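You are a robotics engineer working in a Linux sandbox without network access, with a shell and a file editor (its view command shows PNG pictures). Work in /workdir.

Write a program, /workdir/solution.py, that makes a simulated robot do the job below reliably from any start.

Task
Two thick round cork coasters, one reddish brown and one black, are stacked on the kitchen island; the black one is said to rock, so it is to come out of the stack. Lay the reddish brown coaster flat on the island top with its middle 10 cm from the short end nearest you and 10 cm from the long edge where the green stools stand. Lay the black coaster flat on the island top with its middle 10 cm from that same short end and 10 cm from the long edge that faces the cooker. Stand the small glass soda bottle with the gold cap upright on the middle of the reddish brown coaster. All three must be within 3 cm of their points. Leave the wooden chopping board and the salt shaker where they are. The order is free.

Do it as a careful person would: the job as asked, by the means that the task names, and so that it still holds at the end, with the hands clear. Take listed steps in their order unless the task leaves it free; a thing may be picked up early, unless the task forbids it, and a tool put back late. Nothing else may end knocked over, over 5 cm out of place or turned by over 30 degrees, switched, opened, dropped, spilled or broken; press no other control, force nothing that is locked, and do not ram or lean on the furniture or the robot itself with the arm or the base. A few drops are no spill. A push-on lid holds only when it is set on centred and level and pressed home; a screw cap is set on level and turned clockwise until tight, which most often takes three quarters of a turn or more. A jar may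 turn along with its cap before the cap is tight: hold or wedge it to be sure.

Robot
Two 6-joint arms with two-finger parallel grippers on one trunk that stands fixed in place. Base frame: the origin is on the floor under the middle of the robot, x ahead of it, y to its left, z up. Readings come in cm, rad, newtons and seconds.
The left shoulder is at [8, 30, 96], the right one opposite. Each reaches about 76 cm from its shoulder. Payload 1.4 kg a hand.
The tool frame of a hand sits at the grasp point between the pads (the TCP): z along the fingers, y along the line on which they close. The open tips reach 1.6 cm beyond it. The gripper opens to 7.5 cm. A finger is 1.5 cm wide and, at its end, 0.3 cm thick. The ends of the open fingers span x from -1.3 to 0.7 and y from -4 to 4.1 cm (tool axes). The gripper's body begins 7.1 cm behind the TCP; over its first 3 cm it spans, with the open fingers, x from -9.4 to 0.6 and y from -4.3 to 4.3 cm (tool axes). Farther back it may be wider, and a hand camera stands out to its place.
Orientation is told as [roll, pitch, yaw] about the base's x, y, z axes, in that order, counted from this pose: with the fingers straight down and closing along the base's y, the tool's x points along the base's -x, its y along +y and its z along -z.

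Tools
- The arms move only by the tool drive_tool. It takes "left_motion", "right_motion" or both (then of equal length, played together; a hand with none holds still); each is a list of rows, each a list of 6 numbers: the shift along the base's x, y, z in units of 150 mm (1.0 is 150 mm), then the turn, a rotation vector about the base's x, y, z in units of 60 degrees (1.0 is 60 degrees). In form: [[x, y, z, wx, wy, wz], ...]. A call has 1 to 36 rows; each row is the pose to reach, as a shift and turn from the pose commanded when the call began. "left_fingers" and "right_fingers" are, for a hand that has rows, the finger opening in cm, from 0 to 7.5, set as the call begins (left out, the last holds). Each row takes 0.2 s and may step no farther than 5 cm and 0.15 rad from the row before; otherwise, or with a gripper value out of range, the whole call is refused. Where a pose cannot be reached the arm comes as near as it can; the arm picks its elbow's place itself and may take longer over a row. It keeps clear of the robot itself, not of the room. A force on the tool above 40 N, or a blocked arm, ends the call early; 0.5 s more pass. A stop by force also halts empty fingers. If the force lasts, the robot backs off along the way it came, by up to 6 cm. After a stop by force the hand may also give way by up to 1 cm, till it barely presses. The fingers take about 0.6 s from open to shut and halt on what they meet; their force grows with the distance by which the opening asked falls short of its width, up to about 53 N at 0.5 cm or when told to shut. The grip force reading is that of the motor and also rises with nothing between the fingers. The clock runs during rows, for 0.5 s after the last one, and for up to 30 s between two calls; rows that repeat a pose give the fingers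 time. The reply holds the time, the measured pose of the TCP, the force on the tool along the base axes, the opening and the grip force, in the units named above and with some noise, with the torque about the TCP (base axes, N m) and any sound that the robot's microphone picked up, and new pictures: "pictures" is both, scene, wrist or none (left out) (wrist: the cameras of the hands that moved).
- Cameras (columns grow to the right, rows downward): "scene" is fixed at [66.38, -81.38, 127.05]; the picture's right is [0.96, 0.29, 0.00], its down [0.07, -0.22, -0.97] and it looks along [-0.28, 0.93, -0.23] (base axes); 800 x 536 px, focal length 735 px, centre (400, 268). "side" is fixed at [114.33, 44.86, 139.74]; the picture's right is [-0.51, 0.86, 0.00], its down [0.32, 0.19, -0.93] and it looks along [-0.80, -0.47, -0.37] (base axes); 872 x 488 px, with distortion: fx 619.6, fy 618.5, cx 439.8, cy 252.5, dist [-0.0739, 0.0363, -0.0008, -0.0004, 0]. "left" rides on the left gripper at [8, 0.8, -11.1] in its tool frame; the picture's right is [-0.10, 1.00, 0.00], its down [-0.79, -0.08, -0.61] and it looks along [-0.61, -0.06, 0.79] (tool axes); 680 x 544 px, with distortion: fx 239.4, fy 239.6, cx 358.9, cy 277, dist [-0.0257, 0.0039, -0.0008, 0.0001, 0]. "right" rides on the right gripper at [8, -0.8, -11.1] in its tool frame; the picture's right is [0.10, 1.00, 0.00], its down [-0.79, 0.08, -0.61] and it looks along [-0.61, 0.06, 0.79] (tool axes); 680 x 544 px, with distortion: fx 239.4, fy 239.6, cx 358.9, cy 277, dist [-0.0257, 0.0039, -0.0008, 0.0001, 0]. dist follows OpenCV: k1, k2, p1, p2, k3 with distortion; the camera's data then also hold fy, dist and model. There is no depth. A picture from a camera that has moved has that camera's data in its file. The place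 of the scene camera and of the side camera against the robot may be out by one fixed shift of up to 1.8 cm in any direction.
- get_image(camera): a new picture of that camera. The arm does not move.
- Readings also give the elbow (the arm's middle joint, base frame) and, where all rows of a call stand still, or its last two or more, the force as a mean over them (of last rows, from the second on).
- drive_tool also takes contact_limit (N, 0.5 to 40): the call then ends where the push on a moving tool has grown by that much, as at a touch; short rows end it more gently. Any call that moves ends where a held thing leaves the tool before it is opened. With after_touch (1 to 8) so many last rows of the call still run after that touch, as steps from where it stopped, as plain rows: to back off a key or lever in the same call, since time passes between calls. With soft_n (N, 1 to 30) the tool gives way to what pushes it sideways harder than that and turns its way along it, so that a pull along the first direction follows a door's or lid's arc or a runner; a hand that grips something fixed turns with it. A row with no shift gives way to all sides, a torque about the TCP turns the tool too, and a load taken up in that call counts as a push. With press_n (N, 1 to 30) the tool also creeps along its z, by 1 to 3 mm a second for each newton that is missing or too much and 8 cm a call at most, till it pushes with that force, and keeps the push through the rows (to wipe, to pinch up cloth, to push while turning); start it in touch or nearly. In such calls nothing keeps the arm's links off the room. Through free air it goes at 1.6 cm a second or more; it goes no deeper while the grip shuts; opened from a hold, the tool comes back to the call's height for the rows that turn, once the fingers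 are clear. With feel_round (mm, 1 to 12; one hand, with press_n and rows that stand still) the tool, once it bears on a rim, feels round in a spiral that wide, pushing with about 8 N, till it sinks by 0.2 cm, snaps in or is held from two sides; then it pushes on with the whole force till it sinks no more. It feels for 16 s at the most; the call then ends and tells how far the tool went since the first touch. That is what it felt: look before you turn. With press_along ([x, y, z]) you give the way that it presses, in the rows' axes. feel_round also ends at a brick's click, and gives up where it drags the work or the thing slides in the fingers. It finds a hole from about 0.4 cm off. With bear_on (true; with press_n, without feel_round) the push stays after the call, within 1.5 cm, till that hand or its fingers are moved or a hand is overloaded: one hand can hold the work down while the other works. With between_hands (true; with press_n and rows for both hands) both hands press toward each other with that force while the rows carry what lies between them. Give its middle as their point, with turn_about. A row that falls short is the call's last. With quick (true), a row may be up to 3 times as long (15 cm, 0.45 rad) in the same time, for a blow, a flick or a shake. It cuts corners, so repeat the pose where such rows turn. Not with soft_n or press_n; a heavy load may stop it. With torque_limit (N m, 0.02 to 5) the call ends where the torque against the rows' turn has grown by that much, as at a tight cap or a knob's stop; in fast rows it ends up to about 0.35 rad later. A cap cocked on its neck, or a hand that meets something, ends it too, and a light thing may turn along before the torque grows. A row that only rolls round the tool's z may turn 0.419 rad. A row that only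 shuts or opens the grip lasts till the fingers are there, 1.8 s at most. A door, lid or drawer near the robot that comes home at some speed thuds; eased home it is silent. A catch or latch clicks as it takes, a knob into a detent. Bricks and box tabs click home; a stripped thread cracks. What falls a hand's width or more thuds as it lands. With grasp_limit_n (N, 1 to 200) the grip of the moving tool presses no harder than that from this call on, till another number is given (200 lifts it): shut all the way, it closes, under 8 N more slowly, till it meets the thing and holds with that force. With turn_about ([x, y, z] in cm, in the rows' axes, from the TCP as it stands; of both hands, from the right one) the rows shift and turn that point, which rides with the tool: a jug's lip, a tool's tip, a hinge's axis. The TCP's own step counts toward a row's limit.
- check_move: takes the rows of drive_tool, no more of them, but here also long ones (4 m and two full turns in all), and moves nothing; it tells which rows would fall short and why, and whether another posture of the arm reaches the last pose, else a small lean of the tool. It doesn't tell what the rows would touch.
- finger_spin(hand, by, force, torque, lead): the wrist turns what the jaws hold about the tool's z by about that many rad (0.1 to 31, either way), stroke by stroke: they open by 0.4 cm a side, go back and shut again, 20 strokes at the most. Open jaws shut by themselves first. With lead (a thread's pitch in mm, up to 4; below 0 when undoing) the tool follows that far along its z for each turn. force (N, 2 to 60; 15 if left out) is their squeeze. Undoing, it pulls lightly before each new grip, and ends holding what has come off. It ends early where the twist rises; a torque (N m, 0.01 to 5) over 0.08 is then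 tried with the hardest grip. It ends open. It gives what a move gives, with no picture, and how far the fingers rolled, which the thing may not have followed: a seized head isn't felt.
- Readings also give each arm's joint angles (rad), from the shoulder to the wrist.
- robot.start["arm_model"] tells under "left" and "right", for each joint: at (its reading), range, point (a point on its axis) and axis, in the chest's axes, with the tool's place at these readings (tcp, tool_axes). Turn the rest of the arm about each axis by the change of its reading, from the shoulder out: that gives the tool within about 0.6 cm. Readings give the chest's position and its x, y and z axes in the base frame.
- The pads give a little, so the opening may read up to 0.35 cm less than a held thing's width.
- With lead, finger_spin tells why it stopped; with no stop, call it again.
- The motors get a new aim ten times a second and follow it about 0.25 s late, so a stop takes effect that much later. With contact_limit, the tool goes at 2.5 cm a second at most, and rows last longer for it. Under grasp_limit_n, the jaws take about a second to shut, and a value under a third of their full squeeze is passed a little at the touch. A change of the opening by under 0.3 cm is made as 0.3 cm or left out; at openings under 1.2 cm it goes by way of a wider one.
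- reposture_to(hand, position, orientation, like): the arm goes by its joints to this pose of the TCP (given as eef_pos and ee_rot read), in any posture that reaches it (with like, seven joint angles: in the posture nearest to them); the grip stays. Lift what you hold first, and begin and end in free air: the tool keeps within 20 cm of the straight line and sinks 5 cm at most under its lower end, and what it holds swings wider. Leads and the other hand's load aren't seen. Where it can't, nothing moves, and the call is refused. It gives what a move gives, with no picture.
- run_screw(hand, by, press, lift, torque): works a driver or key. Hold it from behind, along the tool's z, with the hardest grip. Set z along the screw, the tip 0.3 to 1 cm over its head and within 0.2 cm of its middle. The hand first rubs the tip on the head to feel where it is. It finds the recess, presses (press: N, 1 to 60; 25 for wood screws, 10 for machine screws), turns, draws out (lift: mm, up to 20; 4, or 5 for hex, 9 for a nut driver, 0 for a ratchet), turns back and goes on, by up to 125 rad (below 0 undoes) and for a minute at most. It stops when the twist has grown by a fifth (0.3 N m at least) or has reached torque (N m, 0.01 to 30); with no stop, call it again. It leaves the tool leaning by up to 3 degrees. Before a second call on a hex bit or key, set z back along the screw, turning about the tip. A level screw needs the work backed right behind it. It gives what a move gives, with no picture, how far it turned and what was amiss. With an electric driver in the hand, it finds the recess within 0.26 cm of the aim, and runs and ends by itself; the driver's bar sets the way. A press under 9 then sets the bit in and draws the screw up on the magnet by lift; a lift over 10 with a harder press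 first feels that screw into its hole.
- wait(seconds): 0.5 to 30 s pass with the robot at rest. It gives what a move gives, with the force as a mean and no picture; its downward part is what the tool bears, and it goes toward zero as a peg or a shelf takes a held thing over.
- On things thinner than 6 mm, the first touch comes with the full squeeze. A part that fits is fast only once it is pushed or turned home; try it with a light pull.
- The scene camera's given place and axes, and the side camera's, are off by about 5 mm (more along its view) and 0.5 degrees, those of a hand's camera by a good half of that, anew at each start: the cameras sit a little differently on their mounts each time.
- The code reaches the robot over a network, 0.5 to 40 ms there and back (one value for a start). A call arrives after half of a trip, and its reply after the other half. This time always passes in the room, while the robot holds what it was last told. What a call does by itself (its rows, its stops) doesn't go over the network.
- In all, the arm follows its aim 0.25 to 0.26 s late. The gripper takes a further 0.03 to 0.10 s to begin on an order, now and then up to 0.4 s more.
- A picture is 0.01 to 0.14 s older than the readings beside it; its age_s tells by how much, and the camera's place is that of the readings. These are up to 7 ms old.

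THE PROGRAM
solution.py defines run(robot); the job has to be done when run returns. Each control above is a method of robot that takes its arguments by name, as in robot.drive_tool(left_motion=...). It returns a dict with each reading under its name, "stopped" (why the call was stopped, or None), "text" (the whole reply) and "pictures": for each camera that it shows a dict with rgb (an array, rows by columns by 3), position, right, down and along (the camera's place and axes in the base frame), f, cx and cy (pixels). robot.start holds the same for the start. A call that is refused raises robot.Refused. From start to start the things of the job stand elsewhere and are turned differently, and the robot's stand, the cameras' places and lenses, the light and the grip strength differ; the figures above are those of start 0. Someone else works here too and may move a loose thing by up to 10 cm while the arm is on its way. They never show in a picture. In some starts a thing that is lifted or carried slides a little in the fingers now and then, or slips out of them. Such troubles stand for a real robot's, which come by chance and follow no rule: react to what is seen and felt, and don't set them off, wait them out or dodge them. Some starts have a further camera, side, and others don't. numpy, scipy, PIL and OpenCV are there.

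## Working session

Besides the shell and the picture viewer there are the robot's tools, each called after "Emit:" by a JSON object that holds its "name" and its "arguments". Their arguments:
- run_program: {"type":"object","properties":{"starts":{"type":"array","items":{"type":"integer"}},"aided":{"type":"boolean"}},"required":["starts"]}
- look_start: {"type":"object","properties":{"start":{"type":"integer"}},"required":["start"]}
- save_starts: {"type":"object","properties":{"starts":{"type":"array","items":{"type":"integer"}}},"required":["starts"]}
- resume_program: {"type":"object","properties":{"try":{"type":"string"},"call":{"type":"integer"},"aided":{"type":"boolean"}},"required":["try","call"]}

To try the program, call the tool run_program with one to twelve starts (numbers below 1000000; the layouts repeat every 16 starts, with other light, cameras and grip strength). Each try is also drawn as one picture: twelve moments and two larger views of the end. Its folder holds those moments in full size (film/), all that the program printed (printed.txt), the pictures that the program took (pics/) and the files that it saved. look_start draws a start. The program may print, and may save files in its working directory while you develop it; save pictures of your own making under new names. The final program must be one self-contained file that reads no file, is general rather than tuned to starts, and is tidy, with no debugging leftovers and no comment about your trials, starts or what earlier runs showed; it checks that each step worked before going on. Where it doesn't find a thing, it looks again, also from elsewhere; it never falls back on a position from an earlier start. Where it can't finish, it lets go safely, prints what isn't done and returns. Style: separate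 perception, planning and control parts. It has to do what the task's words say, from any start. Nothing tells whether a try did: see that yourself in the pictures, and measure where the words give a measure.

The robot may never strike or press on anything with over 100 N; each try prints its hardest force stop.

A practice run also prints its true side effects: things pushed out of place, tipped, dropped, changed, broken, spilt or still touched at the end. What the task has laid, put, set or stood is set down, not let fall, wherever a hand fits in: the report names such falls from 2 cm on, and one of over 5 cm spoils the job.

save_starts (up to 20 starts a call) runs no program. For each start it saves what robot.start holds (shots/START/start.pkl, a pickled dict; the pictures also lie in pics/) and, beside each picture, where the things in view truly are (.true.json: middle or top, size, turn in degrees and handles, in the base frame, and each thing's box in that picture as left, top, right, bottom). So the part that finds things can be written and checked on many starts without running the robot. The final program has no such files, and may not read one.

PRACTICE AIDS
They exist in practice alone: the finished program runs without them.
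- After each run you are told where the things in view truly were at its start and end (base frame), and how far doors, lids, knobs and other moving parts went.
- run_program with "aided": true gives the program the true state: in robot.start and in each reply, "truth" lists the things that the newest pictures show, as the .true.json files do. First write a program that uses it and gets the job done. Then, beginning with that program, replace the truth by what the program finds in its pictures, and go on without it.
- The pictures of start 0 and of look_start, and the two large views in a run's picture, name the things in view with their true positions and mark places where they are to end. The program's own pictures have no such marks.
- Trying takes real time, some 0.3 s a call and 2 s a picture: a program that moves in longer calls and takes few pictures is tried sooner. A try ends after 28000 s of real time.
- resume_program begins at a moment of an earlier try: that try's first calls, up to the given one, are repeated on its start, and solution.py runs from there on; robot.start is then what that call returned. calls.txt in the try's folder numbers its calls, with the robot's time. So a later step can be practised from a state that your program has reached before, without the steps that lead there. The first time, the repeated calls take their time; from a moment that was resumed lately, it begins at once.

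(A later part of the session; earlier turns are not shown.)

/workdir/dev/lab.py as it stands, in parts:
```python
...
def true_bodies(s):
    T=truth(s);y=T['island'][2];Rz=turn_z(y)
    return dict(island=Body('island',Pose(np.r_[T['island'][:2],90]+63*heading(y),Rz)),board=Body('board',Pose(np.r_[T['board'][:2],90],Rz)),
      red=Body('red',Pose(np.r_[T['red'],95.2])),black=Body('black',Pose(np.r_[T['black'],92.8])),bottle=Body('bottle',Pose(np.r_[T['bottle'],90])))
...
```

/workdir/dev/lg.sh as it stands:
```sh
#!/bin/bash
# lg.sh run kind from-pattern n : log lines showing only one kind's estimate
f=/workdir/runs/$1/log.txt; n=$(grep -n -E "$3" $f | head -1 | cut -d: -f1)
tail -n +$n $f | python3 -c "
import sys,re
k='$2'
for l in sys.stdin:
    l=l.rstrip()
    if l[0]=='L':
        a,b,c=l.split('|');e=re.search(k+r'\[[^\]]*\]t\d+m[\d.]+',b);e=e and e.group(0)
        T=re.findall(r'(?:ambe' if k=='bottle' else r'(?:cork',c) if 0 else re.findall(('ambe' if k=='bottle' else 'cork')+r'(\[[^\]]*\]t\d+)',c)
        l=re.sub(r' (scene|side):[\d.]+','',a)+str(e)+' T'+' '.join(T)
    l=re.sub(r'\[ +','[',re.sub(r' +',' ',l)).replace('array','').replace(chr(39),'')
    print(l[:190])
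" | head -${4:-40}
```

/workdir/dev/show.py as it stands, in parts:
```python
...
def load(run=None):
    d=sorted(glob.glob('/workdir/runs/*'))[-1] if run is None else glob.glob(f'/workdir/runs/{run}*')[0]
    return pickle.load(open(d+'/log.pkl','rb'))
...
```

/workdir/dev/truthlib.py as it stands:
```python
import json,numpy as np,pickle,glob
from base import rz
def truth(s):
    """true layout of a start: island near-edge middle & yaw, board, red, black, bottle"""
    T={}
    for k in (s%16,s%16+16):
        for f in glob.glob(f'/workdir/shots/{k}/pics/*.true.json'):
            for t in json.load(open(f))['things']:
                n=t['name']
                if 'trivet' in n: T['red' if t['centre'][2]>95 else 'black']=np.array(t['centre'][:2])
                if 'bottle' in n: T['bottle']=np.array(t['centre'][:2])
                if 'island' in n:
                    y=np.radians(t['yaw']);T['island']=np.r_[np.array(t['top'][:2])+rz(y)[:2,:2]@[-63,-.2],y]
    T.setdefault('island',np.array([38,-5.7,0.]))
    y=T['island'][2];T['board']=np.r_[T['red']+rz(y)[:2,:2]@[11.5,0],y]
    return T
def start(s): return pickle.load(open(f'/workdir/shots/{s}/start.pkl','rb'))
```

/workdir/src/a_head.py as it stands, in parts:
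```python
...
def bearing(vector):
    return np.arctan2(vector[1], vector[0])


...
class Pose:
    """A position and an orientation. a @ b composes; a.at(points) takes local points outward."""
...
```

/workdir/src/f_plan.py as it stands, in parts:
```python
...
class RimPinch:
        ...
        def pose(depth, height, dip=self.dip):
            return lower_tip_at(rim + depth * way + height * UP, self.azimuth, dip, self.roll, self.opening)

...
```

```bash
cd /workdir; dev/lg.sh 011_start53 black 'PLAN black' 200 | grep -v -E 'travel|move<reach<slide' | head -70
```

```text
PLAN black RimPinch goal [47.8 -30.9 90. ] {hand: right, azimuth: 35.0, roll: 90.0, dip: 17.0, depth: 2.4} 3s
L9 right:0.67(0.3,1.0) black[59.6 -7.7 93. ]t0m0.71 T[48.5, 18.9, 91.2]t0 [59.9, -7.6, 94.0]t0
#65 88 r move<pick_up n7 p[49. -14.9 95.1] dip17 e[-0.1 0.1 0. ]0.2 f[0. -0. 3.] w5.18
L10 right:0.65(0.3,0.5) black[64.7 -6.2 93. ]t0m0.81 T[48.5, 18.9, 91.2]t0 [65.0, -6.2, 94.0]t0
TROUBLE the black coaster is no longer where it was
L11 left:0.80(0.1,0.1) right:0.65(0.1,0.1) black[64.8 -6.4 93. ]t0m0.82 T[48.5, 18.9, 91.2]t0 [65.0, -6.2, 94.0]t0
#74 96 r move<withdraw<recover n7 p[48.6 -15.1 101.1] dip18 e[-0.2 0.1 -1.2]1.3 f[0. 0. -2.] w5.18
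L12 left:0.81(0.0,0.1) right:0.77(0.5,1.2) black[64.8 -6.4 93. ]t0m0.81 T[48.5, 18.9, 91.2]t0 [65.0, -6.2, 94.0]t0
PLAN black RimPinch goal [47.8 -30.9 90. ] {hand: right, azimuth: 20.0, roll: 90.0, dip: 17.0, depth: 2.4} 2s
L13 right:0.74(0.7,0.8) black[64.8 -6.3 93. ]t0m0.81 T[48.5, 18.9, 91.2]t0 [65.0, -6.2, 94.0]t0
#85 111 r move<pick_up n7 p[53.1 -10.4 96.3] dip14 e[0.3 0.2 1.3]2.8 f[-1. 0. 4.] w5.18
L14 right:0.82(0.3,0.2) black[64.8 -6.3 93. ]t0m0.83 T[48.5, 18.9, 91.2]t0 [65.0, -6.2, 94.0]t0
#89 115 r move<reach<pick_up n7 p[55.3 -9.5 96.2] dip15 e[-0.1 0.3 1.2]2.1 f[-6. -2. 5.] w5.18
#90 116 r move<reach<pick_up n4 p[55.7 -9.5 96.1] dip15 e[0.3 0.2 1.1]1.5 f[-7. -2. 7.] w5.15
#91 118 r move<reach<pick_up n4 p[55.7 -9.5 96.1] dip15 e[0.4 0.2 1.1]1.8 f[-6. -2. 9.] w5.15
#92 120 r move<reach<pick_up n8 p[58.7 -9.1 96. ] dip15 e[0.3 -0.4 1. ]2.2 f[-11. -4. 9.] w5.15
#93 121 r move<reach<pick_up n4 p[58.9 -8.8 96. ] dip16 e[0.6 -0.3 0.9]1.7 f[-11. -5. 11.] w5.11
#94 123 r move<reach<pick_up n4 p[58.9 -8.8 95.9] dip16 e[0.6 -0.2 0.9]1.6 f[-10. -5. 13.] w5.11
#95 124 r move<pick_up n7 p[58.5 -8.9 96.4] dip8 e[0.3 -0.2 0.7]1.9 f[-4. -2. 12.] w5.11
#96 126 r set_fingers<pick_up n4 p[57.8 -8.9 93.6] dip13 e[-0.6 0.1 -2.8]4.4 f[0. -2. 6.] w0.0
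TROUBLE the black coaster is not in the fingers
FIND black [64.7 -6.4 94.7] -> [67.9 -4.7 92.8]
L15 left:0.77(0.0,0.1) right:0.62(0.1,0.4) black[67.9 -4.7 92.8]t0m0.79 T[48.5, 18.9, 91.2]t0 [68.1, -4.5, 94.0]t0
#102 132 r move<withdraw<recover n7 p[55.7 -9.1 94.4] dip24 e[-2. -0.1 -6.7]11.1 f[0. -1. -4.] w0.0
L16 left:0.79(0.1,0.1) right:0.80(0.5,1.0) black[68. -4.7 92.8]t0m0.83 T[48.5, 18.9, 91.2]t0 [68.1, -4.6, 94.0]t0
PLAN black RimPinch goal [47.8 -30.9 90. ] {hand: right, azimuth: 20.0, roll: 90.0, dip: 17.0, depth: 1.7} 1s
L17 right:0.72(0.2,0.6) black[68. -4.5 92.8]t0m0.83 T[48.5, 18.9, 91.2]t0 [68.1, -4.6, 94.0]t0
#113 148 r move<pick_up n7 p[56.2 -8.8 96.3] dip14 e[0.2 0.1 1.4]2.5 f[-2. -2. 4.] w5.18
L18 right:0.79(0.3,0.1) black[68. -4.5 92.8]t0m0.84 T[48.5, 18.9, 91.2]t0 [68.2, -4.5, 94.0]t0
#117 152 r move<reach<pick_up n7 p[58.7 -7.9 96.1] dip15 e[0.1 0.1 1.2]2.1 f[-7. -2. 5.] w5.15
#118 153 r move<reach<pick_up n4 p[58.8 -7.8 96. ] dip15 e[0.2 0.1 1.1]2.1 f[-8. -3. 6.] w5.15
#119 154 r move<reach<pick_up n4 p[58.8 -7.9 95.8] dip15 e[0.3 0. 1. ]1.8 f[-9. -2. 11.] w5.11
#120 156 r move<reach<pick_up n7 p[61.3 -7.1 95.8] dip16 e[0.3 -0.1 1. ]1.1 f[-11. -4. 8.] w5.11
#121 157 r move<reach<pick_up n4 p[61.3 -7.1 95.7] dip16 e[0.3 -0.1 0.9]1.1 f[-11. -4. 11.] w5.11
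#122 158 r move<reach<pick_up n3 p[61.4 -6.9 95.7] dip15 e[0.4 0. 0.9]1.8 f[-10. -4. 12.] w5.11
#123 160 r move<pick_up n7 p[60.9 -7.2 96.2] dip8 e[0.2 0. 0.7]2.1 f[-2. -1. 10.] w5.11
#124 162 r set_fingers<pick_up n4 p[60.5 -7.3 94.2] dip11 e[-0.3 -0.1 -2.1]3.0 f[0. -1. 0.] w0.0 stopped in row 1 (right hand): the force on the tool passed its limit at 40 N (the readings a
TROUBLE the right arm stopped: stopped in row 1 (right hand): the force on the tool passed its limit at 40 N (the readings are from after the stop); the commanded pose is now the measured on
L19 left:0.79(0.0,0.1) right:0.66(0.4,0.4) black[70.5 -3.1 92.8]t0m0.77 T[48.5, 18.9, 91.2]t0 [70.7, -2.9, 94.0]t0
#130 167 r move<withdraw<recover n9 p[57.4 -8.6 99.6] dip14 e[-0.2 0.1 -1.7]2.2 f[0. 0. -2.] w0.0
L20 left:0.83(0.0,0.1) right:0.82(0.2,1.2) black[70.6 -3.1 92.8]t0m0.83 T[48.5, 18.9, 91.2]t0 [70.7, -2.9, 94.0]t0
PLAN black Slide goal [47.8 -30.9 90. ] {hand: right, place: ([62.2, -1.3, 90. ]), swing: 0.0, dip: 32.0, roll: 90.0} 0s
L21 right:0.81(0.2,0.8) black[70.4 -3. 92.8]t0m0.77 T[48.5, 18.9, 91.2]t0 [70.7, -2.9, 94.0]t0
#143 192 r move<slide n36 p[57.2 -3.5 97.8] dip34 e[-0.1 -0. -1.7]2.0 f[-0. -0. -2.] w0.0
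#144 193 r move<slide n5 p[57.1 -3.6 99.2] dip34 e[-0. -0. -0.1]0.1 f[-1. -1. -2.] w0.0
FIND black [62.2 -1.3 92.8] -> [69.9 -3. 92.8]
L22 left:0.82(0.0,0.0) right:0.81(0.3,0.7) black[69.9 -3. 92.8]t0m0.82 T[48.5, 18.9, 91.2]t0 [70.1, -2.9, 94.0]t0
PLAN black Slide goal [47.8 -30.9 90. ] {hand: right, place: ([62.2, -1.3, 90. ]), swing: 0.0, dip: 32.0, roll: 90.0} 0s
L23 right:0.82(0.3,0.8) black[69.8 -2.9 92.8]t0m0.79 T[48.5, 18.9, 91.2]t0 [70.1, -2.9, 94.0]t0
#156 217 r move<slide n36 p[57.2 -3.6 97.9] dip34 e[-0. -0.1 -2. ]2.0 f[-0. 0. -3.] w0.0
#157 218 r move<slide n4 p[57.1 -3.6 98.9] dip34 e[-0.1 -0. -0.2]0.1 f[-0. -0. -3.] w0.0
L24 left:0.82(0.0,0.0) right:0.82(0.3,0.9) black[69.3 -3. 92.8]t0m0.82 T[48.5, 18.9, 91.2]t0 [69.5, -2.8, 94.0]t0
PLAN black Slide goal [47.8 -30.9 90. ] {hand: right, place: ([62.2, -1.3, 90. ]), swing: 0.0, dip: 32.0, roll: 90.0} 0s
L25 right:0.80(0.4,0.9) black[69.2 -2.8 92.8]t0m0.80 T[48.5, 18.9, 91.2]t0 [69.5, -2.8, 94.0]t0
#169 242 r move<slide n36 p[57.3 -3.5 98.3] dip34 e[-0. 0.1 -2.1]1.8 f[-2. -1. -2.] w0.0
#170 243 r move<slide n3 p[57.2 -3.4 99.1] dip34 e[-0.1 0.1 -0. ]0.1 f[0. -0. -3.] w0.0
L26 left:0.82(0.0,0.0) right:0.81(0.3,0.8) black[68.7 -2.9 92.8]t0m0.82 T[48.5, 18.9, 91.2]t0 [68.9, -2.7, 94.0]t0
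PLAN black Slide goal [47.8 -30.9 90. ] {hand: right, place: ([62.2, -1.3, 90. ]), swing: 0.0, dip: 32.0, roll: 90.0} 0s
L27 right:0.78(0.2,0.6) black[68.6 -2.7 92.8]t0m0.78 T[48.5, 18.9, 91.2]t0 [68.9, -2.7, 94.0]t0
#182 267 r move<slide n36 p[57.4 -3.5 98.7] dip33 e[0.1 -0.1 -2.1]1.7 f[0. -1. -2.] w0.0
#183 268 r move<slide n2 p[57.4 -3.5 99. ] dip33 e[0. -0.1 0. ]0.1 f[1. 0. -2.] w0.0
L28 left:0.82(0.0,0.0) right:0.82(0.2,0.6) black[68. -2.8 92.8]t0m0.82 T[48.5, 18.9, 91.2]t0 [68.2, -2.6, 94.0]t0
PLAN black Slide goal [47.8 -30.9 90. ] {hand: right, place: ([62.2, -1.3, 90. ]), swing: 0.0, dip: 32.0, roll: 90.0} 0s
L29 right:0.78(0.3,0.7) black[67.9 -2.6 92.8]t0m0.78 T[48.5, 18.9, 91.2]t0 [68.2, -2.6, 94.0]t0
#197 294 r move<slide n35 p[57.3 -3.7 99.8] dip33 e[-0. -0.1 -1.3]1.5 f[0. 0. -3.] w0.0
L30 left:0.83(0.0,0.0) right:0.82(0.2,0.8) black[67.4 -2.7 92.8]t0m0.83 T[48.5, 18.9, 91.2]t0 [67.6, -2.6, 94.0]t0
PLAN black Slide goal [47.8 -30.9 90. ] {hand: right, place: ([62.2, -1.3, 90. ]), swing: 0.0, dip: 32.0, roll: 90.0} 0s
L31 right:0.79(0.3,0.7) black[67.3 -2.6 92.8]t0m0.76 T[48.5, 18.9, 91.2]t0 [67.6, -2.6, 94.0]t0
#210 318 r move<slide n35 p[57.4 -3.7 99.2] dip34 e[0.1 -0.1 -1.9]2.1 f[2. 1. -2.] w0.0
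L32 left:0.82(0.0,0.0) right:0.81(0.2,0.8) black[66.9 -2.6 92.8]t0m0.82 T[48.5, 18.9, 91.2]t0 [67.1, -2.5, 94.0]t0
```

```bash
cd /workdir/dev; python3 - <<'EOF'
from lab import *
import glob
for d in sorted(glob.glob('../runs/009_*')+glob.glob('../runs/01[01]_*')):
    L=pickle.load(open(d+'/log.pkl','rb'));s=int(d.split('start')[1]);T=true_bodies(s%16);out=[]
    for l in (L[0],L[1],L[min(8,len(L)-1)]) if len(L)>1 else ():
        t=l['things']
        if 'board' not in t: out.append('none');continue
        b=Pose(*t['board']);k=t['island'][0]-T['island'].pos;yaw=np.degrees(bearing((T['board'].pose.rot.T@b.rot)[:,0]))
        out.append('(%.1f %.1f %.0f)'%(*(b.pos-T['board'].pos-k)[:2],(yaw+90)%180-90))
    print(d[8:],*out,'shaker' in L[-1]['things'],end=' | ' if s%2 else '\n')
EOF
python3 lk.py 011_start53 0,8 left,right,scene; grep -E '^(L0|L1 |L8|FIND)' ../runs/011_start53/log.txt | cut -c1-200 | head
```

```text
009_start32 (-0.1 -0.1 -0) (-0.1 -0.1 0) (0.1 -0.2 0) True
009_start33 (0.2 0.2 -0) (0.1 0.2 -0) (0.0 0.1 -0) True | 009_start35 (0.0 -0.3 0) (-0.0 -0.3 1) (0.1 -0.3 1) True | 009_start40 True
009_start45 (-0.2 0.1 -0) (-0.2 0.1 -0) (-0.3 0.1 -0) True | 009_start46 (-0.0 0.2 -0) (-0.0 0.2 -0) (0.0 0.3 -0) True
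010_start34 (-0.0 -0.1 0) (-0.1 -0.1 0) (0.1 -0.2 0) True
010_start36 (-0.1 -0.1 0) (-0.1 -0.0 0) (-0.1 -0.0 0) True
010_start37 (0.1 -0.2 -0) (0.1 -0.2 -0) (0.2 -0.3 -0) True | 010_start38 (-0.0 -0.3 0) (-0.1 -0.2 0) (0.1 -0.3 0) True
010_start39 (0.0 0.1 0) (-0.1 0.1 0) (0.1 0.1 -0) True | 010_start40 (0.3 0.0 -0) (0.2 0.1 -0) (0.1 0.1 -0) True
010_start41 (0.0 0.1 -0) (-0.0 0.1 -0) (0.1 0.1 -0) True | 010_start42 (0.0 0.0 0) (-0.0 0.0 0) (-0.0 0.0 0) True
010_start43 (-0.1 0.4 -0) (-0.1 0.4 -0) (0.0 0.3 -0) True | 010_start44 (0.1 -0.1 0) (0.1 -0.1 0) (0.0 -0.1 0) True
010_start47 (-0.0 -0.1 0) (-0.1 -0.1 0) (-0.0 -0.0 0) True | 010_start48 (0.0 -0.1 -0) (-0.0 -0.1 -0) (0.1 -0.0 -0) True
011_start49 (0.1 0.3 -1) (0.1 0.3 -0) (0.1 0.3 -0) True | 011_start50 (-0.0 -0.1 0) (-0.1 -0.1 0) (-0.1 -0.1 0) True
011_start51 (-0.0 -0.3 0) (-0.1 -0.3 0) (-0.1 -0.3 0) True | 011_start52 (0.2 -0.2 0) (0.1 -0.2 0) (0.1 -0.2 -0) True
011_start53 (2.3 6.2 -71) (2.2 6.2 -71) (1.7 5.7 -71) True | 011_start54 (-0.0 -0.2 0) (-0.0 -0.2 0) (-0.1 -0.1 0) True
011_start55 (-0.0 -0.3 0) (-0.1 -0.3 0) (-0.1 -0.3 0) True | 011_start56 (0.1 -0.0 0) (0.0 0.0 0) (0.0 0.0 0) True
011_start57 (0.1 0.1 -0) (0.0 0.2 -0) (0.1 0.2 -0) True | 011_start58 (0.1 -0.3 1) (0.1 -0.3 0) (0.0 -0.3 0) True
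011_start59 (-0.1 0.5 -0) (-0.1 0.5 -0) (-0.1 0.5 -0) True | 011_start60 (-0.0 -0.1 -0) (-0.0 -0.1 -0) (0.0 -0.1 0) True
L0 left:0.78(1.3,5.3) right:0.85(0.9,2.4) scene:0.72 side:0.75 | red[58.3 -5.8 95.4]t0m0.92 black[59.3 -7.5 93. ]t0m0.72 bottle[73.6 22.9 90. ]t0m0.72 | TRUE ambe[74.2, 22.4, 98.2]t0 cork[58.6, -5.7, 
L1 left:0.77(0.3,0.3) right:0.81(0.2,0.5) scene:0.73 side:0.75 | red[58.3 -5.8 95.4]t0m0.93 black[59.3 -7.5 93. ]t0m0.74 bottle[73.6 22.8 90. ]t0m0.71 | TRUE ambe[74.2, 22.4, 98.2]t0 cork[58.6, -5.7, 
L8 left:0.80(0.4,0.7) right:0.77(0.2,0.1) scene:0.71 side:0.76 | red[48. 19. 90.]t0m0.95 black[59.7 -7.8 93. ]t0m0.79 bottle[73.7 22.8 90. ]t0m0.72 | TRUE ambe[74.2, 22.4, 98.2]t0 cork[48.5, 18.9, 91.
FIND black [64.7 -6.4 94.7] -> [67.9 -4.7 92.8]
FIND black [62.2 -1.3 92.8] -> [69.9 -3.  92.8]
```

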